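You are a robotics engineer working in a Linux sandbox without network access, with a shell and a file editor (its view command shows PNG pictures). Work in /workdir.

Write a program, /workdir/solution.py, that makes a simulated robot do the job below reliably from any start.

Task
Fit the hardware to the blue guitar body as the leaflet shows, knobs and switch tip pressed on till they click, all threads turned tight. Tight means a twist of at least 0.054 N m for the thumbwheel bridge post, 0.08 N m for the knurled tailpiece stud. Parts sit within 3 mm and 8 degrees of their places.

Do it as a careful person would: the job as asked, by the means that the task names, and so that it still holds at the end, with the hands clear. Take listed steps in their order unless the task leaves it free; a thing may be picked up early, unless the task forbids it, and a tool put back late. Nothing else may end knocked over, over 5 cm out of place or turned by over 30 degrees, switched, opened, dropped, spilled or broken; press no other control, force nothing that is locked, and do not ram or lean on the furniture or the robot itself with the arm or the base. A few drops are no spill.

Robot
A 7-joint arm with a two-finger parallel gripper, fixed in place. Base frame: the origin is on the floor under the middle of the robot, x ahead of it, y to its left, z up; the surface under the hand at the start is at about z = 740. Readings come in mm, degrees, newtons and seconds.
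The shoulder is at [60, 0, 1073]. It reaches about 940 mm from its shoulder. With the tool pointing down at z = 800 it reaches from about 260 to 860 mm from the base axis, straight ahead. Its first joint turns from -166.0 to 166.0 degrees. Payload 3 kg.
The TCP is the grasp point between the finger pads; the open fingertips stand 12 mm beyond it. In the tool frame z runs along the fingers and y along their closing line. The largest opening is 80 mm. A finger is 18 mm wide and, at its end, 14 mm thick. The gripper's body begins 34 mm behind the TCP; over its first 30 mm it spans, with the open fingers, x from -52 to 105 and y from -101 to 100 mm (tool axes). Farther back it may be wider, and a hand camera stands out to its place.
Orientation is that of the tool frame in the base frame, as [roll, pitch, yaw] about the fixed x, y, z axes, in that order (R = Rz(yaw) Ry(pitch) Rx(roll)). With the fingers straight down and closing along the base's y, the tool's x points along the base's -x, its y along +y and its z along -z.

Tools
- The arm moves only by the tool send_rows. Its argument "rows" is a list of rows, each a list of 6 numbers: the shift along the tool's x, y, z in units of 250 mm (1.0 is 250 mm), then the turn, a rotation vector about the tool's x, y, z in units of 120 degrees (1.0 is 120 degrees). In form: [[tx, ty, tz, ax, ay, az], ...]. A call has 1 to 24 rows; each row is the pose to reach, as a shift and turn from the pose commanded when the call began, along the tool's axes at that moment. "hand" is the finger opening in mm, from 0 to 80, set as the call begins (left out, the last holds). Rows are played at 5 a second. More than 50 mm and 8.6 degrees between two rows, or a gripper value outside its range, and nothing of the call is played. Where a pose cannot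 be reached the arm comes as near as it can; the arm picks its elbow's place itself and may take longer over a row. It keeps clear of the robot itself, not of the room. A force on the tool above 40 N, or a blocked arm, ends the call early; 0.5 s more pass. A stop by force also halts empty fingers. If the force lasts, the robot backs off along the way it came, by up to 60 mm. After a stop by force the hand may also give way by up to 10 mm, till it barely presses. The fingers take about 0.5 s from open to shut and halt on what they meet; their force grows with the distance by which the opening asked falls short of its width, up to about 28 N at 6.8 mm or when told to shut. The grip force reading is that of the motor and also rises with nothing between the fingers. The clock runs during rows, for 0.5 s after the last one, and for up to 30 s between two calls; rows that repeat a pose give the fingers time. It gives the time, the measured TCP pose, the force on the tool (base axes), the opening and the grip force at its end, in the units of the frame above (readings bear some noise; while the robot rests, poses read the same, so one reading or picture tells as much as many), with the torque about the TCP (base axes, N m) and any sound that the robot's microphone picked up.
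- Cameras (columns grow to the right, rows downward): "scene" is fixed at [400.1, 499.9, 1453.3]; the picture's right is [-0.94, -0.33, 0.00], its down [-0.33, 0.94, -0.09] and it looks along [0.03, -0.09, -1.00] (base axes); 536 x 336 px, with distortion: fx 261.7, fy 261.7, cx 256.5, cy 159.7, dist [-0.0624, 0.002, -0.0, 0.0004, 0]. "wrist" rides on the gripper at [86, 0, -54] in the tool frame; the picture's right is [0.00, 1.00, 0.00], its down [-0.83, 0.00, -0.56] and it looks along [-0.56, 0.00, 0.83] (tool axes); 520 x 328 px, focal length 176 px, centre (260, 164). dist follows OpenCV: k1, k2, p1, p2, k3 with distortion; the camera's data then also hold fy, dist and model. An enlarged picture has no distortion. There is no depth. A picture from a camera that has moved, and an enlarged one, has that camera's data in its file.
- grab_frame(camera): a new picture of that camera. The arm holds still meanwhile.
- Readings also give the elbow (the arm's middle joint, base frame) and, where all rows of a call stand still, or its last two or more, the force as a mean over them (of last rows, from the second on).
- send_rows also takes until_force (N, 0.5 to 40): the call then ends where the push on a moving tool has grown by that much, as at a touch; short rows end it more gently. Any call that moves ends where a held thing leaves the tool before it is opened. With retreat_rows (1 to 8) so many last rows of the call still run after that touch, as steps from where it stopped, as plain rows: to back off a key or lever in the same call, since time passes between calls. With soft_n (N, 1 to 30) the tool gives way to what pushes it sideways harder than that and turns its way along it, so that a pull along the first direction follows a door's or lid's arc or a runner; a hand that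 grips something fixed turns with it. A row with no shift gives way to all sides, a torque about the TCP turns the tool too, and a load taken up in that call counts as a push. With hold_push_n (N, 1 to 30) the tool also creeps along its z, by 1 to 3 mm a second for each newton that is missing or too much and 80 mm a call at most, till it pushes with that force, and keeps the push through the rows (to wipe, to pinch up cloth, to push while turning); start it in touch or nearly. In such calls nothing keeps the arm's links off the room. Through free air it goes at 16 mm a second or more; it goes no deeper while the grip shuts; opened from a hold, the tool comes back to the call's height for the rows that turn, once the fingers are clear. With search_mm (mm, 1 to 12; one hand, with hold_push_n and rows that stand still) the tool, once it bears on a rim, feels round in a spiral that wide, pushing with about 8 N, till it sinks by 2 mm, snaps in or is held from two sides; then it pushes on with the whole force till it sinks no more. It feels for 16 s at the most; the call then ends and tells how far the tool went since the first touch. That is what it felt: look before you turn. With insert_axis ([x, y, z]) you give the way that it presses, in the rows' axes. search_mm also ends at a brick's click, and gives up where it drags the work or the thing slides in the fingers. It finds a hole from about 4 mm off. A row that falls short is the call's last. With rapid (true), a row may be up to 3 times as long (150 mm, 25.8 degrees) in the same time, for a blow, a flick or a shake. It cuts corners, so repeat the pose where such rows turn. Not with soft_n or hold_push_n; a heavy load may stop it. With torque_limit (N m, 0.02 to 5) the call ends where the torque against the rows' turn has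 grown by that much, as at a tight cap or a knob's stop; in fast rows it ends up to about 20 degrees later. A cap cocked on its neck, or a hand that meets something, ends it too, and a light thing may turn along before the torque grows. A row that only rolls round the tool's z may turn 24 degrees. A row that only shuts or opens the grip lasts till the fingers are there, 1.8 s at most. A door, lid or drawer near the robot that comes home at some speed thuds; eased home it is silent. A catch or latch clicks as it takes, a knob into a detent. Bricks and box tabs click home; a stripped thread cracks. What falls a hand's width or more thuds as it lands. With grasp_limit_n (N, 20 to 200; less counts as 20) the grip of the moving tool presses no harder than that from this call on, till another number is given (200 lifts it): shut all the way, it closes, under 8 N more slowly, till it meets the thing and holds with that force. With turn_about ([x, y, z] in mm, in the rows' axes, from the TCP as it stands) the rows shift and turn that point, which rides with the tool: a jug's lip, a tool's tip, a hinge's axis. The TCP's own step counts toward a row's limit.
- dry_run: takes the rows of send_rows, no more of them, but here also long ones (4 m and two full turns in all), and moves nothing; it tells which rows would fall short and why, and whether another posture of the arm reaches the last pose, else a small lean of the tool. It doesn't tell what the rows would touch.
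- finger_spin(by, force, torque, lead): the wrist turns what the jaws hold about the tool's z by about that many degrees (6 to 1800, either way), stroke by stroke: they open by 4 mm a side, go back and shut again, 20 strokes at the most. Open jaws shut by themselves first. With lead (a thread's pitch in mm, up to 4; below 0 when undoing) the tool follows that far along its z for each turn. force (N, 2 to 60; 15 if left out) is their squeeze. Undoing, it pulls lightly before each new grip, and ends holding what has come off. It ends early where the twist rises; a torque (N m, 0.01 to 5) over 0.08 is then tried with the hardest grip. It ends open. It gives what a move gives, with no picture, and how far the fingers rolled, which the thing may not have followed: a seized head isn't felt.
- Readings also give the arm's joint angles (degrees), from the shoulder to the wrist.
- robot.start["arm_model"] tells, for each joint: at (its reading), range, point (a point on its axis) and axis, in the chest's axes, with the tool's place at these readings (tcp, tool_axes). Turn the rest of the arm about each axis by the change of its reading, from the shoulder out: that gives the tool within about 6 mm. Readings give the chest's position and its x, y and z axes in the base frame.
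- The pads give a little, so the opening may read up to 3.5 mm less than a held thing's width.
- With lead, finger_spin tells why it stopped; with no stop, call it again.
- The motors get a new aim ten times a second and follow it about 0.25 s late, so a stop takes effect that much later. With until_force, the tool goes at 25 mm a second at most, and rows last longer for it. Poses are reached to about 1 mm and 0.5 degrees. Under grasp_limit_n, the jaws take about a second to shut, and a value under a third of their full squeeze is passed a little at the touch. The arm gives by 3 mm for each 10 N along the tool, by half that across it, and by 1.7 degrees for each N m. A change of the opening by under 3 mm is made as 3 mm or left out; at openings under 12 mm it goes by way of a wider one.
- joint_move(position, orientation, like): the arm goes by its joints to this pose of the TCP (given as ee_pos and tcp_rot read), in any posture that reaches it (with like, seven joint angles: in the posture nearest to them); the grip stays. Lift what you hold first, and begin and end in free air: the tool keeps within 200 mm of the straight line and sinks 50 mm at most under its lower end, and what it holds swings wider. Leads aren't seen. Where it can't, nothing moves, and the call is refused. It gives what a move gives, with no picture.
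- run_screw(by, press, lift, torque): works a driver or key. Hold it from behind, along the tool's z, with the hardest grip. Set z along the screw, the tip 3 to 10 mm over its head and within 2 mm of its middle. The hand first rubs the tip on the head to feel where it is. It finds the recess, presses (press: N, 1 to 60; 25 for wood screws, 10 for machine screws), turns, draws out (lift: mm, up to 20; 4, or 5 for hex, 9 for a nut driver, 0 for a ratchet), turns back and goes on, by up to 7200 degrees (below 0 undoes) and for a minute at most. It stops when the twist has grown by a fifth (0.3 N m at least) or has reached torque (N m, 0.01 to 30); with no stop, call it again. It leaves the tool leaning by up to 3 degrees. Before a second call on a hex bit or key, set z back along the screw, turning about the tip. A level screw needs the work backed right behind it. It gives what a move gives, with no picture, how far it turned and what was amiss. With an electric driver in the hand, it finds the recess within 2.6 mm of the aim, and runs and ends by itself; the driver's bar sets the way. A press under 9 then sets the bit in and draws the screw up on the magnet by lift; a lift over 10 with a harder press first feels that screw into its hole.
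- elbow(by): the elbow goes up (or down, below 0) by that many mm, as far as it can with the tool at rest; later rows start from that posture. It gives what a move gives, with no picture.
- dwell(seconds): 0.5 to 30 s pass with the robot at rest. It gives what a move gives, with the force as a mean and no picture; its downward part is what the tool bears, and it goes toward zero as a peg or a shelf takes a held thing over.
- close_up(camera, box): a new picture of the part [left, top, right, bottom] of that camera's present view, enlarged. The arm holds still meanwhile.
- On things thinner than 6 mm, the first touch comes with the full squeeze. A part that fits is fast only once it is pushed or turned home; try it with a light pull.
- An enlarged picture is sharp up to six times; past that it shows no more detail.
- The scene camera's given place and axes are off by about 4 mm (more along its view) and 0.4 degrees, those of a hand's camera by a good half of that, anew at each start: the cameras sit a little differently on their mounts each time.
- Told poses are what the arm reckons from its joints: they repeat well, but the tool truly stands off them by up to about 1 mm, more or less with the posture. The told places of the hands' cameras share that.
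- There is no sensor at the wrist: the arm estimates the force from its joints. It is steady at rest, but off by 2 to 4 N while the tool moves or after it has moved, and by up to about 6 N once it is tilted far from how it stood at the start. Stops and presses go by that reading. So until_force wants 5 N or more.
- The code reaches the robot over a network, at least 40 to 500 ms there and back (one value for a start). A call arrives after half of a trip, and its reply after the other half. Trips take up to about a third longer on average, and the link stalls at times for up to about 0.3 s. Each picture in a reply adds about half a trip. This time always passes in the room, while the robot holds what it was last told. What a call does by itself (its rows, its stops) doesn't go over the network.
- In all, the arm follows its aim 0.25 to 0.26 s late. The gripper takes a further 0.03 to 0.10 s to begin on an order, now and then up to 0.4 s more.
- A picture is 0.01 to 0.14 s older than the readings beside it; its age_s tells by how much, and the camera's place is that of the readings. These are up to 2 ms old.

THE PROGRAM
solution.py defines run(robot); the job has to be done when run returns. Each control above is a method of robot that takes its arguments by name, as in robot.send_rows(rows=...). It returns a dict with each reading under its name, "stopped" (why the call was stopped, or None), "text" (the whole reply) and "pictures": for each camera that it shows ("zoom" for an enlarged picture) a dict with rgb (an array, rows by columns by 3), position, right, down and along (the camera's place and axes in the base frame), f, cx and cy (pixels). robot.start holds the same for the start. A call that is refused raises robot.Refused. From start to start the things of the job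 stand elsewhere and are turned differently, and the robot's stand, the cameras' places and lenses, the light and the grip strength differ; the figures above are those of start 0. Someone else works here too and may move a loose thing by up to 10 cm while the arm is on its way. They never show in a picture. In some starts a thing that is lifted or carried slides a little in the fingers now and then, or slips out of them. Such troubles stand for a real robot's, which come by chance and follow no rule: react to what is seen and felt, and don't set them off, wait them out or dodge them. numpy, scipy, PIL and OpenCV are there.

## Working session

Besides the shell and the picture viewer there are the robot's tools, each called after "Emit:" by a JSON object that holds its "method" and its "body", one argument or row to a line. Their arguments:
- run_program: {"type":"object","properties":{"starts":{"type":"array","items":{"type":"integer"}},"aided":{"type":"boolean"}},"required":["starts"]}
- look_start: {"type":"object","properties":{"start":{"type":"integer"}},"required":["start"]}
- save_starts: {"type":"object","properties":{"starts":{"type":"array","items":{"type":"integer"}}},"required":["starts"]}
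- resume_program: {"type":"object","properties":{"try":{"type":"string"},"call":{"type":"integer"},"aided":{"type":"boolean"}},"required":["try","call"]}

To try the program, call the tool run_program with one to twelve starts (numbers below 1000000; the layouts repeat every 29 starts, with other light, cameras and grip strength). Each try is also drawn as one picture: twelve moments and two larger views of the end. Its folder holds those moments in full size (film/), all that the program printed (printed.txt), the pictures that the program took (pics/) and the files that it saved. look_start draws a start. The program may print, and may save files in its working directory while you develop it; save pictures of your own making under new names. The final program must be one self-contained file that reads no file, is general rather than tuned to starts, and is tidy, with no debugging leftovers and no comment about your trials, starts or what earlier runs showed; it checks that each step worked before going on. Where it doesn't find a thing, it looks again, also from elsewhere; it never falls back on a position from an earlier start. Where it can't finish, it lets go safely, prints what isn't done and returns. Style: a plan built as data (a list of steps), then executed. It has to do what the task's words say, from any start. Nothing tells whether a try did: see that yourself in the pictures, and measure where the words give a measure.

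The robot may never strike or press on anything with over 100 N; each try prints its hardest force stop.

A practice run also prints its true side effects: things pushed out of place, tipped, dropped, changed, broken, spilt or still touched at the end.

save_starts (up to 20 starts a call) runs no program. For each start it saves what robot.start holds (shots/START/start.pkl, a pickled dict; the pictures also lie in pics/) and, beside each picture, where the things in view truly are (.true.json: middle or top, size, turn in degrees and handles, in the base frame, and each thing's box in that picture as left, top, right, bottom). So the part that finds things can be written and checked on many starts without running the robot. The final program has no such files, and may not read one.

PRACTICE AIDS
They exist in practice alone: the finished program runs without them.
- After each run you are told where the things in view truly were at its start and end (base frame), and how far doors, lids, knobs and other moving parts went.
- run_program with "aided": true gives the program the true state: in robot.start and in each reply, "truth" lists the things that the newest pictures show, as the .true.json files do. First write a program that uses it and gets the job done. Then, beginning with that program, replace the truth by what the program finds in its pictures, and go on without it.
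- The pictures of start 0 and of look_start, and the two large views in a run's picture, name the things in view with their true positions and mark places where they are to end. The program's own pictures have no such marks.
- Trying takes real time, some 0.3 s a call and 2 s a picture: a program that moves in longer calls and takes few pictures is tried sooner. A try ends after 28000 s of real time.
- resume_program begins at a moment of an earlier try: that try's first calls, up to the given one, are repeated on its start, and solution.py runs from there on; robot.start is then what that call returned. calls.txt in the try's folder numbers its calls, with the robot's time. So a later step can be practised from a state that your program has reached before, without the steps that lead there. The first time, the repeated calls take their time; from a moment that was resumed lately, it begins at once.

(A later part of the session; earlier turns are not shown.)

```bash
cd /workdir && ls -la . src dev && wc -l src/*.py && cat src/10_geometry.py src/20_models.py
```

```text
.:
total 88
drwxr-xr-x  8 agent agent  4096 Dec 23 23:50 .
drwxr-xr-x 22 root  root   4096 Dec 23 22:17 ..
drwxr-xr-x  2 agent agent  4096 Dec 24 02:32 dev
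drwxr-xr-x  2 agent agent  4096 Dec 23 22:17 pics
drwxr-xr-x 33 agent agent  4096 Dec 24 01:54 runs
drwxr-xr-x 22 agent agent  4096 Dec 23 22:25 shots
-rw-r--r--  1 agent agent 49231 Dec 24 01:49 solution.py
drwxr-xr-x  2 agent agent  4096 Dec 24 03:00 src
drwxr-xr-x  3 agent agent  4096 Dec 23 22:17 start0

dev:
total 9964
drwxr-xr-x 2 agent agent     4096 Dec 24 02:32 .
drwxr-xr-x 8 agent agent     4096 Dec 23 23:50 ..
-rw-r--r-- 1 agent agent     2976 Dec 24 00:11 ba.py
-rw-r--r-- 1 agent agent     1261 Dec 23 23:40 base0.py
-rw-r--r-- 1 agent agent     3403 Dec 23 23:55 collect.py
-rw-r--r-- 1 agent agent     3296 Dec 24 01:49 collect2.py
-rw-r--r-- 1 agent agent     2162 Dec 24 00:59 devrun.py
-rw-r--r-- 1 agent agent     3079 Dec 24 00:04 exp1.py
-rw-r--r-- 1 agent agent     1675 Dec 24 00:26 exp2.py
-rw-r--r-- 1 agent agent     3377 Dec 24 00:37 exp3.py
-rw-r--r-- 1 agent agent     2560 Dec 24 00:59 exp4.py
-rw-r--r-- 1 agent agent     4863 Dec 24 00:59 expbase.py
-rw-r--r-- 1 agent agent      163 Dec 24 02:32 find.sh
-rw-r--r-- 1 agent agent    12400 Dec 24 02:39 furn.pkl
-rw-r--r-- 1 agent agent     2533 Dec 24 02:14 lib.py
-rw-r--r-- 1 agent agent      132 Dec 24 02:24 loc.sh
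-rw-r--r-- 1 agent agent      774 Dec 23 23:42 pio.py
-rw-r--r-- 1 agent agent      880 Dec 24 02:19 t_find.py
-rw-r--r-- 1 agent agent      746 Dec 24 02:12 t_furn.py
-rw-r--r-- 1 agent agent      611 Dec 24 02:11 t_leaf.py
-rw-r--r-- 1 agent agent      808 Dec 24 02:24 t_loc.py
-rw-r--r-- 1 agent agent     1214 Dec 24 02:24 t_locrep.py
-rw-r--r-- 1 agent agent      349 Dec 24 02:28 t_mat.py
-rw-r--r-- 1 agent agent      790 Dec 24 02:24 t_show.py
-rw-r--r-- 1 agent agent     1488 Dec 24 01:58 train0.py
-rw-r--r-- 1 agent agent 10070590 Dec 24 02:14 train1.pkl
-rw-r--r-- 1 agent agent     2459 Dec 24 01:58 train1.py
-rw-r--r-- 1 agent agent     1173 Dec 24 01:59 train2.py
-rw-r--r-- 1 agent agent      652 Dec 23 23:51 truth.py

src:
total 104
drwxr-xr-x 2 agent agent  4096 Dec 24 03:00 .
drwxr-xr-x 8 agent agent  4096 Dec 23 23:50 ..
-rw-r--r-- 1 agent agent  8764 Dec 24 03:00 10_geometry.py
-rw-r--r-- 1 agent agent  7113 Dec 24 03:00 20_models.py
-rw-r--r-- 1 agent agent  3612 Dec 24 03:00 25_kinds.py
-rw-r--r-- 1 agent agent 11286 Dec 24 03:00 30_vision.py
-rw-r--r-- 1 agent agent  8765 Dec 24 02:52 35_colour.py
-rw-r--r-- 1 agent agent 12571 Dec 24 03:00 40_bench.py
-rw-r--r-- 1 agent agent 14779 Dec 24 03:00 50_arm.py
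-rw-r--r-- 1 agent agent 12715 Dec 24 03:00 60_eyes.py
  224 src/10_geometry.py
  138 src/20_models.py
   82 src/25_kinds.py
  200 src/30_vision.py
  162 src/35_colour.py
  222 src/40_bench.py
  284 src/50_arm.py
  209 src/60_eyes.py
 1521 total
import contextlib
import functools
import heapq
import itertools
from dataclasses import dataclass

import cv2
import numpy as np
from scipy import ndimage
from scipy.spatial import ConvexHull, Delaunay
from scipy.spatial.transform import Rotation

# ---------------------------------------------------------------------------
# Geometry: poses are 4 x 4 matrices, lengths are mm, angles are degrees.
# ---------------------------------------------------------------------------

X, Y, Z = np.eye(3)


def pose(at=(0, 0, 0), axes=np.eye(3)):
    matrix = np.eye(4)
    matrix[:3, :3], matrix[:3, 3] = axes, at
    return matrix


def shift(x=0.0, y=0.0, z=0.0):
    return pose((x, y, z))


def turn(axis, degrees=1.0):
    return pose(axes=Rotation.from_rotvec(np.asarray(axis, float) * degrees, degrees=True).as_matrix())


def inverse(matrix):
    return pose(-matrix[:3, :3].T @ matrix[:3, 3], matrix[:3, :3].T)


def apply(matrix, points):
    return np.asarray(points, float) @ matrix[:3, :3].T + matrix[:3, 3]


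def rotation_vector(matrix):
    return Rotation.from_matrix(matrix[:3, :3]).as_rotvec(degrees=True)


def unit(vectors):
    return vectors / np.maximum(np.linalg.norm(vectors, axis=-1, keepdims=True), 1e-9)


def angle_between(a, b):
    return float(np.degrees(np.arccos(np.clip(unit(a) @ unit(b), -1, 1))))


def heading(vector):
    return float(np.degrees(np.arctan2(vector[1], vector[0])))


def tilt_of(matrix):
    return angle_between(matrix[:3, 2], Z)


def swing(start, end):
    """The shortest turn that takes one direction to another."""
    axis = np.cross(start, end)
    if np.linalg.norm(axis) < 1e-6:
        axis = np.cross(start, X if abs(start[0]) < 0.9 else Y)
    return turn(unit(axis), angle_between(start, end))


def circle(radius, x=0.0, y=0.0, sides=None, phase=0.0):
    sides = sides or (16 if radius < 4.2 else 32)
    angles = np.radians(phase) + np.arange(sides) * 2 * np.pi / sides
    return np.c_[x + radius * np.cos(angles), y + radius * np.sin(angles)]


def rectangle(width, length, corner=0.0, x=0.0, y=0.0):
    steps = np.linspace(0, 90, 9 if corner > 4 else 5) if corner else [45]
    return np.array([(x + sx * (width / 2 - corner) + corner * np.cos(np.radians(90 * k + a)),
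                      y + sy * (length / 2 - corner) + corner * np.sin(np.radians(90 * k + a)))
                     for k, (sx, sy) in enumerate([(1, 1), (-1, 1), (-1, -1), (1, -1)]) for a in steps])


def level(outline, z):
    return np.c_[outline, np.full(len(outline), float(z))]


def slab(outline, bottom, top):
    return np.vstack([level(outline, bottom), level(outline, top)])


def box(centre, *reach):
    """The corners of a box that reaches so far along each axis."""
    return centre + np.array(list(itertools.product(*[(-r, r) for r in reach])), float)


def lattice(reach, step):
    """Offsets out to the given reach along each axis."""
    axes = [np.arange(-np.floor(r / step), np.floor(r / step) + 1) * step for r in reach]
    return np.stack(np.meshgrid(*axes, indexing="ij"), -1).reshape(-1, 3)


def lathe(*profile, x=0.0, y=0.0):
    """A convex body of revolution from (radius, height) pairs."""
    sides = len(circle(max(radius for radius, _ in profile)))
    return np.vstack([level(circle(radius, x, y, sides), z) for radius, z in profile])


class Solid:
    """A convex piece of one material."""

    def __init__(self, points, material=None):
        self.points, self.material = np.asarray(points, float), material
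        self.hull = ConvexHull(self.points)
        self.planes = np.unique(np.round(self.hull.equations, 6), axis=0)
        self.centre = (self.points.min(0) + self.points.max(0)) / 2
        self.radius = np.linalg.norm(self.points - self.centre, axis=1).max()

    def depth_of(self, points):
        """How far each point lies inside (negative: outside)."""
        return -(points @ self.planes[:, :3].T + self.planes[:, 3]).max(1)

    def hides(self, points, eye, slack=0.15):
        """Which points the piece covers when seen from the eye."""
        rays = eye - points
        near = np.linalg.norm(np.cross(unit(rays), self.centre - points), axis=1) < self.radius
        height = points[near] @ self.planes[:, :3].T + self.planes[:, 3] + slack
        rate = rays[near] @ self.planes[:, :3].T
        crossing = -height / np.where(np.abs(rate) < 1e-9, 1e-9, rate)
        enter = np.where(rate <= -1e-9, crossing, 0).max(1, initial=0)
        leave = np.where(rate > -1e-9, crossing, 1).min(1, initial=1)
        near[near] = enter < leave
        return near


class Shape:
    """Convex solids and flat markings, sampled along their edges and over their faces."""

    def __init__(self, solids, markings=(), spacing=1.37):
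        self.solids = [Solid(*solid) for solid in solids]
        self.markings = markings
        segments = [segment for solid in self.solids for segment in self._edges(solid)]
        for outline, normal, _ in markings:
            segments += [(a, b, normal, normal, True) for a, b in zip(outline, np.roll(outline, 1, 0))]
        samples = []
        for a, b, first, second, sharp in segments:
            length = np.linalg.norm(b - a)
            count = int(np.ceil(length / spacing))
            samples += [(*(a + (b - a) * (k + 0.5) / count), *((b - a) / length), *first, *second,
                         sharp, length / count) for k in range(count)]
        samples = np.array(samples)
        at, first, second = samples[:, :3], samples[:, 6:9], samples[:, 9:12]
        outward, across = 0.1 * unit(first + second), 0.1 * unit(first - second)
        buried = self.contains(at + outward + 2 * across) & self.contains(at + outward - 2 * across)
        seam = ~self.contains(at + outward) & (self.contains(at + across) | self.contains(at - across))
        samples = samples[~buried & ~seam]
        self.at, self.tangent = samples[:, :3], samples[:, 3:6]
        self.first, self.second = samples[:, 6:9], samples[:, 9:12]
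        self.sharp, self.length = samples[:, 12] > 0, samples[:, 13]
        self.corners = np.vstack([solid.points for solid in self.solids] + [m[0] for m in markings])
        self.centre = (self.corners.min(0) + self.corners.max(0)) / 2
        self.radius = np.linalg.norm(self.corners - self.centre, axis=1).max()

    @staticmethod
    def _edges(solid):
        hull, edges = solid.hull, {}
        for face, (corners, neighbours) in enumerate(zip(hull.simplices, hull.neighbors)):
            for k, other in enumerate(neighbours):
                first, second = hull.equations[face, :3], hull.equations[other, :3]
                if face < other and first @ second < 0.9999:
                    a, b = sorted(np.delete(corners, k))
                    if np.linalg.norm(solid.points[a] - solid.points[b]) > 1e-3:
                        edges[a, b] = (solid.points[a], solid.points[b], first, second, first @ second < 0.85)
        return [edges[key] for key in sorted(edges)]

    def contains(self, points):
        inside = np.zeros(len(points), bool)
        for solid in self.solids:
            inside |= solid.depth_of(points) > 0.005
        return inside

    def hides(self, points, eye):
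        hidden = np.zeros(len(points), bool)
        for solid in self.solids:
            hidden |= solid.hides(points, eye)
        return hidden

    def visible_edges(self, eye):
        """Indices of the edge samples that show from an eye point in the shape's frame."""
        rays = eye - self.at
        first, second = (rays * self.first).sum(1) > 0, (rays * self.second).sum(1) > 0
        chosen = np.flatnonzero((first != second) | (self.sharp & first))
        return chosen[~self.hides(self.at[chosen], eye)]


@dataclass(eq=False)
class Thing:
    """A shape at a place."""

    shape: Shape
    place: np.ndarray
    name: str = ""

    @property
    def centre(self):
        return apply(self.place, self.shape.centre)

    @property
    def corners(self):
        return apply(self.place, self.shape.corners)

    def moved(self, motion):
        return Thing(self.shape, motion @ self.place, self.name)

    def overlaps(self, other):
        """Whether the two could not both be where they are."""
        small, big = sorted((self, other), key=lambda thing: thing.shape.radius)
        points = apply(inverse(big.place) @ small.place, small.shape.at)
        return np.linalg.norm(small.centre - big.centre) < 8 or big.shape.contains(points).mean() > 0.2

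    def hides(self, points, eye):
        if not (np.linalg.norm(np.cross(unit(eye - points), self.centre - points), axis=1) < self.shape.radius).any():
            return np.zeros(len(points), bool)
        back = inverse(self.place)
        return self.shape.hides(apply(back, points), apply(back, eye))


# ---------------------------------------------------------------------------
# What the things look like. A part's frame has z up and its origin under its middle.
# ---------------------------------------------------------------------------

def humbucker(colour):
    solids = [(slab(rectangle(38, 70, 2), 0, 10), None), (slab(rectangle(37.5, 69.5, 5), 10, 25.5), "black")]
    solids += [(slab(rectangle(18.8, 69.6, 9.39, x=x), 25.5, 27.3), colour) for x in (-9.5, 9.5)]
    poles = [(level(circle(2.2, x, 10.2 * k - 25.5), 27.6), Z, "chrome") for x in (-9.5, 9.5) for k in range(6)]
    return Shape(solids, poles)


def pickup_ring():
    rim = rectangle(49, 91, 2.5)
    solids = []
    for side in (1, -1):
        end = np.vstack([rim[rim[:, 1] * side > 0], [[24.5, 36.2 * side], [-24.5, 36.2 * side]]])
        solids += [(slab(end, 0, 7), "cream"), (slab(rectangle(4.5, 72.4, x=22.25 * side), 0, 7), "cream")]
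    return Shape(solids)


def bridge_post():
    return Shape([(lathe((1.6, 0), (2.4, 2), (2.4, 8)), "chrome"), (lathe((8.35, 8), (8.35, 12)), "chrome"),
                  (lathe((2, 12), (2, 23), (1.05, 24.1)), "chrome")])


def tailpiece_stud():
    return Shape([(lathe((3.05, 0), (3.95, 2.5), (3.95, 9)), "gold"), (lathe((7.3, 9), (7.3, 10.3)), "gold"),
                  (lathe((3.6, 10.3), (3.6, 17.4)), "gold"), (lathe((7.4, 17.4), (7.4, 23.4)), "gold")])


def bridge():
    saddles = [(np.vstack([level(rectangle(8.6, 8, y=y), 9), level(rectangle(0.6, 8, y=y), 12.6)]), "chrome")
               for y in 10.35 * np.arange(6) - 25.9]
    holes = [(level(circle(2.5, 0, y), 9), Z, None) for y in (-37, 37)]
    return Shape([(slab(rectangle(14, 88, 6.99), 0, 9), "chrome"), *saddles], holes)


def tailpiece():
    """The slots open towards +x."""
    bar = np.vstack([slab(rectangle(17.7, 63.4), 0, 8), level(rectangle(16.6, 63), 10), level(rectangle(14, 62), 11.4),
                     level(rectangle(10, 60), 12)])
    hook = ([(-8.9, 31.7), (8.9, 31.7), (8.9, 35.3), (5.7, 36.8), (-8.9, 36.8)],
            [(-8.9, 36.8), (-4.6, 36.8), (-4.6, 45.1), (-8.9, 45.1)],
            [(-8.9, 45.1), (5.7, 45.1), (8.9, 46.6), (8.9, 50.5), (-6.2, 50.5), (-8.9, 47.5)])
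    return Shape([(bar, "gold")] + [(slab(np.array(piece) * (1, side), 0, 5.3), "gold") for piece in hook for side in (1, -1)])


def knob(colour):
    return Shape([(lathe((12.4, 0), (12.4, 13), (11.7, 14)), colour)], [(level(circle(8.1), 14.2), Z, "chrome")])


def switch_washer():
    return Shape([(lathe((16.9, 0), (16.9, 1.6)), "cream")], [(level(circle(6.3), 1.6), Z, None)])


def switch_tip():
    return Shape([(lathe((4.9, 0), (5.05, 13), (4.05, 16.1), (0.5, 17)), "orange")])


@functools.lru_cache(maxsize=64)
def fingers(opening):
    """Both fingers in the tool's frame."""
    def bar(*sections):
        return np.array([(side * half, y + opening / 2, z) for half, inner, outer, z in sections
                         for side in (1, -1) for y in (inner, outer)])
    pieces = [(bar((6.2, 0.01, 8.6, 12), (8.7, 0.01, 8.55, 9.9), (8.8, 0.01, 8, -5.3)), "black"),
              (bar((6.2, 8.62, 13.3, 12), (8.7, 8.57, 13.35, 9.9), (8.8, 8.02, 13.4, -5.3)), "chrome"),
              (bar((8.6, 6.95, 14.6, -5.32), (10.7, 16.25, 24, -22.5)), "chrome"),
              (bar((10.7, 16.25, 24, -22.52), (10.7, 16.25, 24.2, -34)), "chrome")]
    return Shape([(points * (1, side, 1), material) for points, material in pieces for side in (1, -1)])


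# The guitar's frame lies in its top face, with x towards the neck.
BRIDGE_CAVITY, NECK_CAVITY = (-6.5, 0), (88.5, 0)
POST_BUSHINGS, STUD_BUSHINGS = ((-48.5, 37), (-48.5, -37)), ((-96.5, 41), (-96.5, -41))
VOLUME_SHAFTS, TONE_SHAFTS = ((-46.5, -82), (-68.6, -126)), ((-118.5, -82), (-140.6, -122))
SWITCH = (138.5, 92)


def guitar_top():
    markings = [(level(rectangle(40, 72, x=x), 0), Z, None) for x, _ in (BRIDGE_CAVITY, NECK_CAVITY)]
    for bushings, radii in ((POST_BUSHINGS, (2.45, 5.0)), (STUD_BUSHINGS, (3.9, 6.6))):
        markings += [(level(circle(radius, *at), 0.1), Z, None) for at in bushings for radius in radii]
    solids = []
    for x, y in VOLUME_SHAFTS + TONE_SHAFTS:
        solids += [(slab(circle(6.7, x, y, 6), 0, 2), "chrome"), (lathe((2.8, 2), (2.8, 11.2), (2, 12), x=x, y=y), "gold")]
    x, y = SWITCH
    solids += [(lathe((5.9, 0), (5.9, 3.5), (4.85, 5), x=x, y=y), "chrome"),
               (lathe((1.95, 5), (1.95, 17), (1.2, 18), x=x, y=y), "chrome")]
    return Shape(solids, markings)


GUITAR_OUTLINE = np.array([
    (-216, 5), (-213, 50), (-207, 80), (-197, 104), (-180, 128), (-155, 146), (-130, 154), (-105, 156), (-80, 153),
    (-50, 142), (-20, 127), (10, 114), (35, 105), (50, 103), (65, 106), (100, 116), (130, 122), (160, 125), (185, 121),
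    (205, 112), (215, 101), (216, 91), (210, 84), (185, 75), (168, 65), (161, 52), (167, 38), (168, 29), (143, 29),
    (119, 29), (119, -29), (136, -29), (152, -29), (141, -44), (137, -54), (141, -63), (155, -75), (175, -84),
    (184, -93), (181, -104), (170, -113), (150, -119), (130, -121), (107, -119), (80, -112), (55, -107), (40, -106),
    (25, -110), (5, -122), (-20, -137), (-50, -148), (-80, -155), (-105, -157), (-130, -154), (-155, -144),
    (-180, -123), (-197, -96), (-208, -65), (-214, -30)], float)
GUITAR_HEIGHT = 44


def guitar_body():
    contour = GUITAR_OUTLINE.astype(np.float32)
    triangles = [corners for corners in GUITAR_OUTLINE[Delaunay(GUITAR_OUTLINE).simplices]
                 if cv2.pointPolygonTest(contour, tuple(corners.mean(0)), True) > 0.01]
    solids = [(slab(corners, -GUITAR_HEIGHT, 0), "blue") for corners in triangles]
    solids.append((slab(rectangle(73, 58, x=155.5), -GUITAR_HEIGHT, -16), "bare wood"))
    markings = [(level(rectangle(40, 72, x=x), 0), Z, "bare wood") for x, _ in (BRIDGE_CAVITY, NECK_CAVITY)]
    for a, b in zip(GUITAR_OUTLINE, np.roll(GUITAR_OUTLINE, 1, 0)):
        inward = 2.5 * unit(b - a) @ [[0, 1], [-1, 0]]
        markings.append((level(np.array([a, b, b + inward, a + inward]), 0), Z, "cream"))
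    return Shape(solids, markings, spacing=4.1)


def bridge_board():
    holes = [(level(circle(radius, x, -20), 17), Z, "black") for x, radius in ((-51, 2.7), (-17, 2.7), (17, 4.3), (51, 4.3))]
    return Shape([(slab(rectangle(150, 280, 8), 0, 9), "walnut"), (slab(rectangle(135, 26, y=-20), 9, 17), "maple"),
                  (slab(rectangle(100, 30, y=70), 9, 17), "walnut")], holes, spacing=2.9)


def pickup_board():
    return Shape([(slab(rectangle(150, 280, 8), 0, 9), "walnut"), (lathe((10, 9), (10, 17), x=-30, y=-108), "walnut"),
                  (lathe((6, 17), (6, 21), x=-30, y=-108), "maple"), (lathe((1.7, 9), (1.7, 19), x=35, y=-108), "maple")],
                 spacing=2.9)


def mat(width, depth):
    return Shape([(slab(rectangle(width, depth), -1, 0), "mat")], spacing=50)


def leaflet():
    """Its frame is under the middle of its lower edge, and it leans back on its stand towards +y."""
    corners = [(x, y, z) for x in (-212, 212) for y, z in ((0, 2), (150, 260), (153, 260), (190, 0))]
    return Shape([(np.array(corners, float), "paper")], spacing=4.1)
```

```bash
cd /workdir && cat src/25_kinds.py src/30_vision.py
```

```text
def leanings(*tilts):
    """Attitudes of a round part: for each tilt, a group with that tilt in all directions."""
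    return [[turn(Z, yaw) @ turn(Y, tilt)
             for yaw in np.linspace(0, 360, int(14 * np.sin(np.radians(tilt))) + 1, endpoint=False)] for tilt in tilts]


def headings(*rolls, first=0):
    """Attitudes of a long part: for each roll about its long axis, a group at all yaws."""
    return [[turn(Z, first + yaw) @ turn(Y, roll) for yaw in range(0, 360 if roll % 180 else 180, 6)] for roll in rolls]


ROUND = leanings(0, 25, 49, 70, 90, 120, 150, 180)


@dataclass(eq=False)
class Hold:
    """A way to grip a part: this point of it lies between the pads, so far beyond the TCP."""

    at: tuple
    width: float
    depth: float
    spins: tuple = tuple(range(0, 360, 15))
    cost: float = 0.0


def crosswise(height, width, depth, *offsets):
    """Holds across a long part, at and beside its middle."""
    return [Hold((0, y, height), width, depth + extra, (90, 270), abs(y) / 20 + extra / 2)
            for y in sorted({0, *offsets, *np.negative(offsets)}) for extra in (0, 1.3)]


HUMBUCKER_HOLDS = crosswise(24, 37.5, 7.5, 9, 18) + [Hold((0, 0, 24), 69.5, 7.5, (0, 180), 1), Hold((0, 0, 13), 69.5, 3, (0, 180), 2)]
RING_HOLDS = (crosswise(4, 49, 9.3, 12, 24, 34) + [Hold((x, 0, 4), 4.5, 9.3, (90, 270), 1) for x in (-22.25, 22.25)]
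              + [Hold((0, y, 4), 9.3, 9.3, (0, 180), 1) for y in (-40.85, 40.85)])
KNOB_HOLDS = [Hold((0, 0, 7), 24.8, 7.5), Hold((0, 0, 9.5), 24.8, 7.5, cost=0.5)]
STUD_HOLDS = [Hold((0, 0, 20.4), 14.8, 3.6), Hold((0, 0, 20.4), 14.8, 7.5, cost=0.3), Hold((0, 0, 15), 14.8, 3.6, cost=0.6)]
POST_HOLDS = [Hold((0, 0, 18), 4, 7.5), Hold((0, 0, 20.5), 4, 7.5, cost=0.5), Hold((0, 0, 10), 16.7, 6.5, cost=0.6)]


@dataclass(eq=False)
class Kind:
    """A sort of part: how it looks, how it may lie, how it is held and at which tilts it can be put down."""

    name: str
    count: int
    shape: Shape
    attitudes: list
    holds: list
    rests: tuple = (0,)

    @property
    def round(self):
        return self.attitudes is ROUND

    def area(self):
        """About how many square mm it covers."""
        spots = lattice((55, 55, 0), 1.0)
        return float(self.shape.hides(spots - 9 * Z, np.array([3000, 0, 9000])).sum())

    def length(self):
        """About how many mm of its edges show."""
        return self.shape.length[self.shape.visible_edges(np.array([60, 0, 150]))].sum()


KINDS = {kind.name: kind for kind in [
    Kind("cream humbucker", 1, humbucker("cream"), headings(0, 20, 90), HUMBUCKER_HOLDS, (0, 90)),
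    Kind("black humbucker", 1, humbucker("black"), headings(0, 20, 90), HUMBUCKER_HOLDS, (0, 90)),
    Kind("ring", 2, pickup_ring(), headings(0), RING_HOLDS),
    Kind("tailpiece", 1, tailpiece(), headings(0, 180) + headings(0, 180, 270, 90, first=180), crosswise(5, 17.7, 9.5, 10, 20)),
    Kind("bridge", 1, bridge(), headings(0, 30, 180, 90), crosswise(6.5, 14, 9.5, 10, 20)),
    Kind("washer", 1, switch_washer(), ROUND, [Hold((0, 0, 0.8), 33.8, 9.7)]),
    Kind("gold knob", 2, knob("amber"), ROUND, KNOB_HOLDS, (0, 90, 180)),
    Kind("black knob", 2, knob("black"), ROUND, KNOB_HOLDS, (0, 90, 180)),
    Kind("stud", 2, tailpiece_stud(), ROUND, STUD_HOLDS, (0, 90, 180)),
    Kind("post", 2, bridge_post(), ROUND, POST_HOLDS, (49, 120)),
    Kind("tip", 1, switch_tip(), ROUND, [Hold((0, 0, 9), 10, 6)], (0, 90)),
]}
BATCHES = [list(group) for _, group in itertools.groupby(KINDS.values(), lambda kind: (kind.round, kind.area > 400))]


# ---------------------------------------------------------------------------
# Pictures, and fitting shapes to their edges.
# ---------------------------------------------------------------------------

class View:
    """A picture with its camera, and the things that the hand puts in the line of sight."""

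    def __init__(self, rgb, camera, focal, middle, screens=()):
        self.rgb, self.camera, self.focal, self.middle, self.screens = rgb, camera, focal, middle, list(screens)
        self.smooth = cv2.GaussianBlur(rgb.astype(np.float32), (0, 0), 0.8)
        self.size = np.array(rgb.shape[1::-1])

    @classmethod
    def of(cls, picture, correction=np.eye(4), screens=()):
        rgb, focal, middle = picture["rgb"], picture["f"], np.array([picture["cx"], picture["cy"]]) - 0.5
        if picture.get("dist") is not None:
            lens, ideal = (np.array([[focal, 0, middle[0]], [0, f, middle[1]], [0, 0, 1]]) for f in (picture["fy"], focal))
            rgb = cv2.undistort(rgb, lens, np.asarray(picture["dist"], float), None, ideal)
        axes = Rotation.from_matrix(np.c_[picture["right"], picture["down"], picture["along"]]).as_matrix()
        return cls(rgb, pose(picture["position"], axes) @ correction, focal, middle, screens)

    def levelled(self, points, scale):
        """The view turned to look straight down on some points at scale pixels per mm, and which pixels it fills."""
        camera = pose(self.eye, np.diag([1.0, -1, -1]))
        local = apply(inverse(camera), points)
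        focal = scale * local[:, 2].mean()
        pixels = focal * local[:, :2] / np.maximum(local[:, 2:], local[:, 2].mean() / 2)
        middle, size = -pixels.min(0), np.ptp(pixels, axis=0).astype(int) + 2
        rays = np.dstack([(np.indices(size).T - middle) / focal, np.ones(size[::-1])]) * (1, -1, -1)
        source = self.project(self.eye + 100 * rays)[0]
        finer = self.focal / self.project(points.mean(0))[1] / scale
        rgb = cv2.GaussianBlur(self.rgb, (0, 0), float(np.clip(0.4 * finer, 0.3, 4)))
        rgb = cv2.remap(rgb, source.astype(np.float32), None, cv2.INTER_LINEAR, borderMode=cv2.BORDER_REPLICATE)
        return View(rgb, camera, focal, middle, self.screens), self.inside(source, 0)

    @property
    def eye(self):
        return self.camera[:3, 3]

    def project(self, points):
        local = (points - self.eye) @ self.camera[:3, :3]
        depth = np.maximum(local[..., 2], 1.0)
        return self.middle + self.focal * local[..., :2] / depth[..., None], depth

    def rays(self, pixels):
        flat = (np.asarray(pixels, float) - self.middle) / self.focal
        return np.concatenate([flat, np.ones_like(flat[..., :1])], -1) @ self.camera[:3, :3].T

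    def on_level(self, pixels, z):
        rays = self.rays(pixels)
        return self.eye + rays * ((z - self.eye[2]) / np.minimum(rays[..., 2:], -1e-3))

    def inside(self, pixels, margin=2):
        return ((pixels > margin) & (pixels < self.size - 1 - margin)).all(-1)

    def unscreened(self, points, screens=()):
        clear = np.ones(len(points), bool)
        for thing in [*self.screens, *screens]:
            clear &= ~thing.hides(points, self.eye)
        return clear

    def outline(self, shape, place, screens=()):
        """The shape's visible edge samples: indices, pixels, normals and pixels per mm."""
        chosen = shape.visible_edges(apply(inverse(place), self.eye))
        points = apply(place, shape.at[chosen])
        pixels, depth = self.project(points)
        along = self.project(points + 0.1 * shape.tangent[chosen] @ place[:3, :3].T)[0] - pixels
        scale = self.focal / depth
        keep = self.inside(pixels) & (np.linalg.norm(along, axis=1) > 0.02 * scale)
        keep[keep] = self.unscreened(points[keep], screens)
        return chosen[keep], pixels[keep], unit(along[keep]) @ [[0, 1], [-1, 0]], scale[keep]

    def contrast(self, pixels, normals, reach):
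        """How strongly the colour steps across each sample, at every pixel within reach."""
        steps = np.arange(-reach - 1, reach + 2)[:, None]
        line = pixels[:, None] + steps * normals[:, None]
        side = (normals @ [[0, 1], [-1, 0]])[:, None]
        left, centre, right = (
            cv2.remap(self.smooth, (line + k * side).astype(np.float32), None, cv2.INTER_LINEAR,
                      borderMode=cv2.BORDER_REPLICATE) for k in (-1.5, 0, 1.5))
        colour = (left + centre + right) / 3
        across = np.linalg.norm(colour[:, 2:] - colour[:, :-2], axis=2) / 2
        lengthwise = np.linalg.norm(right - left, axis=2)[:, 1:-1] / 3
        return np.maximum(across - lengthwise, 0) / (colour.mean((1, 2))[:, None] + 40)

    def match(self, shape, place, reach, screens=()):
        """Pairs the shape's edge samples with picture edges up to reach mm away."""
        chosen, pixels, normals, scale = self.outline(shape, place, screens)
        if not len(chosen):
            return chosen, pixels, normals, scale, np.zeros(0)
        span = int(np.clip(np.ceil(reach * np.median(scale)), 2, 40)) + 1
        contrast = self.contrast(pixels, normals, span)
        before, middle, after = contrast[:, :-2], contrast[:, 1:-1], contrast[:, 2:]
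        offsets = np.arange(1 - span, span)
        strength = middle ** 2 / (middle ** 2 + EDGE_CONTRAST ** 2) * ((middle >= before) & (middle >= after))
        best = (strength * np.sqrt(middle) * np.exp(-1.5 * (offsets / span) ** 2)).argmax(1)
        pick = np.arange(len(best)), best
        bend = np.maximum(2 * middle[pick] - before[pick] - after[pick], 1e-9)
        found = offsets[best] + np.clip((after[pick] - before[pick]) / (2 * bend), -0.5, 0.5)
        return chosen, pixels + found[:, None] * normals, normals, scale, strength[pick] * shape.length[chosen]

    def misfit(self, points, found, normals, scale):
        """Distances (mm) from projected points to their matched edges, and gradients by the points."""
        pixels, depth = self.project(points)
        slope = np.c_[normals, -(normals * (pixels - self.middle)).sum(1) / self.focal]
        gradient = slope @ self.camera[:3, :3].T * (self.focal / depth / scale)[:, None]
        return ((pixels - found) * normals).sum(1) / scale, gradient


EDGE_CONTRAST = 0.04
REACHES = (2.0, 1.5, 1.0, 0.7, 0.5, 0.4)


def nudge(place, step, pivot):
    """Shifts a pose by step[:3] and turns it by the rotation vector step[3:] about a pivot."""
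    return pose(pivot + step[:3]) @ turn(step[3:]) @ pose(-pivot) @ place


def fit(shape, place, views, reaches=REACHES, give=(30, 30, 30, 30, 30, 30), screens=()):
    """Moves a shape onto its edges in the views; give is how freely it shifts and turns (base axes)."""
    start, stiffness = place, np.diag(0.2 / np.square(give))
    for reach in reaches:
        matches = [(view, view.match(shape, place, reach, screens)) for view in views]
        for _ in range(3):
            pivot = apply(place, shape.centre)
            moved = np.r_[pivot - apply(start, shape.centre), rotation_vector(place @ inverse(start))]
            normal, pull = stiffness.copy(), stiffness @ moved
            for view, (chosen, found, normals, scale, weight) in matches:
                points = apply(place, shape.at[chosen])
                error, gradient = view.misfit(points, found, normals, scale)
                rows = np.c_[gradient, np.radians(np.cross(points - pivot, gradient))]
                weight = weight / (1 + (error / np.maximum(0.5 * reach, 0.7 / scale)) ** 2) ** 2
                normal += rows.T @ (rows * weight[:, None])
                pull += rows.T @ (weight * error)
            place = nudge(place, -np.linalg.solve(normal, pull), pivot)
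    return place


def edge_support(shape, place, views, screens=(), slack=0.3):
    """The length of the shape's visible edges that the views bear out, and their whole length."""
    borne = whole = 0.0
    for view in views:
        chosen, found, normals, scale, weight = view.match(shape, place, slack, screens)
        error = view.misfit(apply(place, shape.at[chosen]), found, normals, scale)[0]
        borne += (weight * np.exp(-0.5 * (error / np.maximum(slack, 0.8 / scale)) ** 2)).sum()
        whole += shape.length[chosen].sum()
    return borne, whole


class EdgeMap:
    """A view's edges by direction, widened so that roughly placed shapes can be scored on them."""

    DIRECTIONS = 8

    def __init__(self, view, near, grain):
        self.view = view
        scale = view.focal / view.project(near)[1]
        size = np.round(view.size * min(1.0, 3.0 / grain / scale)).astype(int)
        image = cv2.GaussianBlur(cv2.resize(view.rgb.astype(np.float32), size, interpolation=cv2.INTER_AREA), (0, 0), 0.8)
        dx, dy = (cv2.Sobel(image, cv2.CV_32F, *order, scale=1 / 8) for order in ((1, 0), (0, 1)))
        xx, xy, yy = (dx * dx).sum(2), (dx * dy).sum(2), (dy * dy).sum(2)
        brightness = cv2.blur(image.mean(2), (5, 5)) + 40
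        self.size = np.round(view.size * min(1.0, 1.5 / grain / scale)).astype(int)
        layers = []
        for angle in np.arange(self.DIRECTIONS) * np.pi / self.DIRECTIONS:
            c, s = np.float32(np.cos(angle)), np.float32(np.sin(angle))
            across = np.maximum(c * c * xx + 2 * c * s * xy + s * s * yy, 0)
            contrast = np.maximum(np.sqrt(across) - 1.5 * np.sqrt(np.maximum(xx + yy - across, 0)), 0) / brightness
            layer = contrast ** 2 / (contrast ** 2 + EDGE_CONTRAST ** 2) * (across / (xx + yy + 1e-6))
            layer = cv2.resize(cv2.dilate(layer, np.ones((3, 3))), self.size, interpolation=cv2.INTER_AREA)
            layers.append(cv2.GaussianBlur(layer, (0, 0), 0.6) - 0.3)
        self.layers = np.array(layers)

    def cells(self, pixels):
        return (pixels + 0.5) * self.size / self.view.size - 0.5

    def scores(self, shape, place, offsets):
        """The shape's score at each offset from a place."""
        chosen, pixels, normals, _ = self.view.outline(shape, place)
        layers = np.round(np.arctan2(normals[:, 1], normals[:, 0]) * self.DIRECTIONS / np.pi).astype(int) % self.DIRECTIONS
        weights = shape.length[chosen]
        centre = apply(place, shape.centre)
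        moves = self.cells(self.view.project(centre + offsets)[0]) - self.cells(self.view.project(centre)[0])
        low, high = np.floor(moves.min(0)).astype(int), np.ceil(moves.max(0)).astype(int) + 1
        pad = int(max(np.abs(low).max(), np.abs(high).max())) + 1
        if getattr(self, "pad", -1) < pad:
            self.pad, self.padded = pad, np.pad(self.layers, ((0, 0), (pad, pad), (pad, pad)))
        windows = np.lib.stride_tricks.sliding_window_view(self.padded, (high - low)[::-1], (1, 2))
        column, row = (np.round(self.cells(pixels)).astype(int) + low + self.pad).T
        total = np.tensordot(weights.astype(np.float32), windows[layers, row, column], 1)
        return ndimage.map_coordinates(total, (moves - low).T[::-1], order=1, mode="nearest")


def search(shape, places, edge_maps, offsets):
    """The best of the places, at its best offset."""
    scores = np.array([sum(edges.scores(shape, place, offsets) for edges in edge_maps) for place in places])
    which, offset = np.unravel_index(scores.argmax(), scores.shape)
    return pose(offsets[offset]) @ places[which]
```

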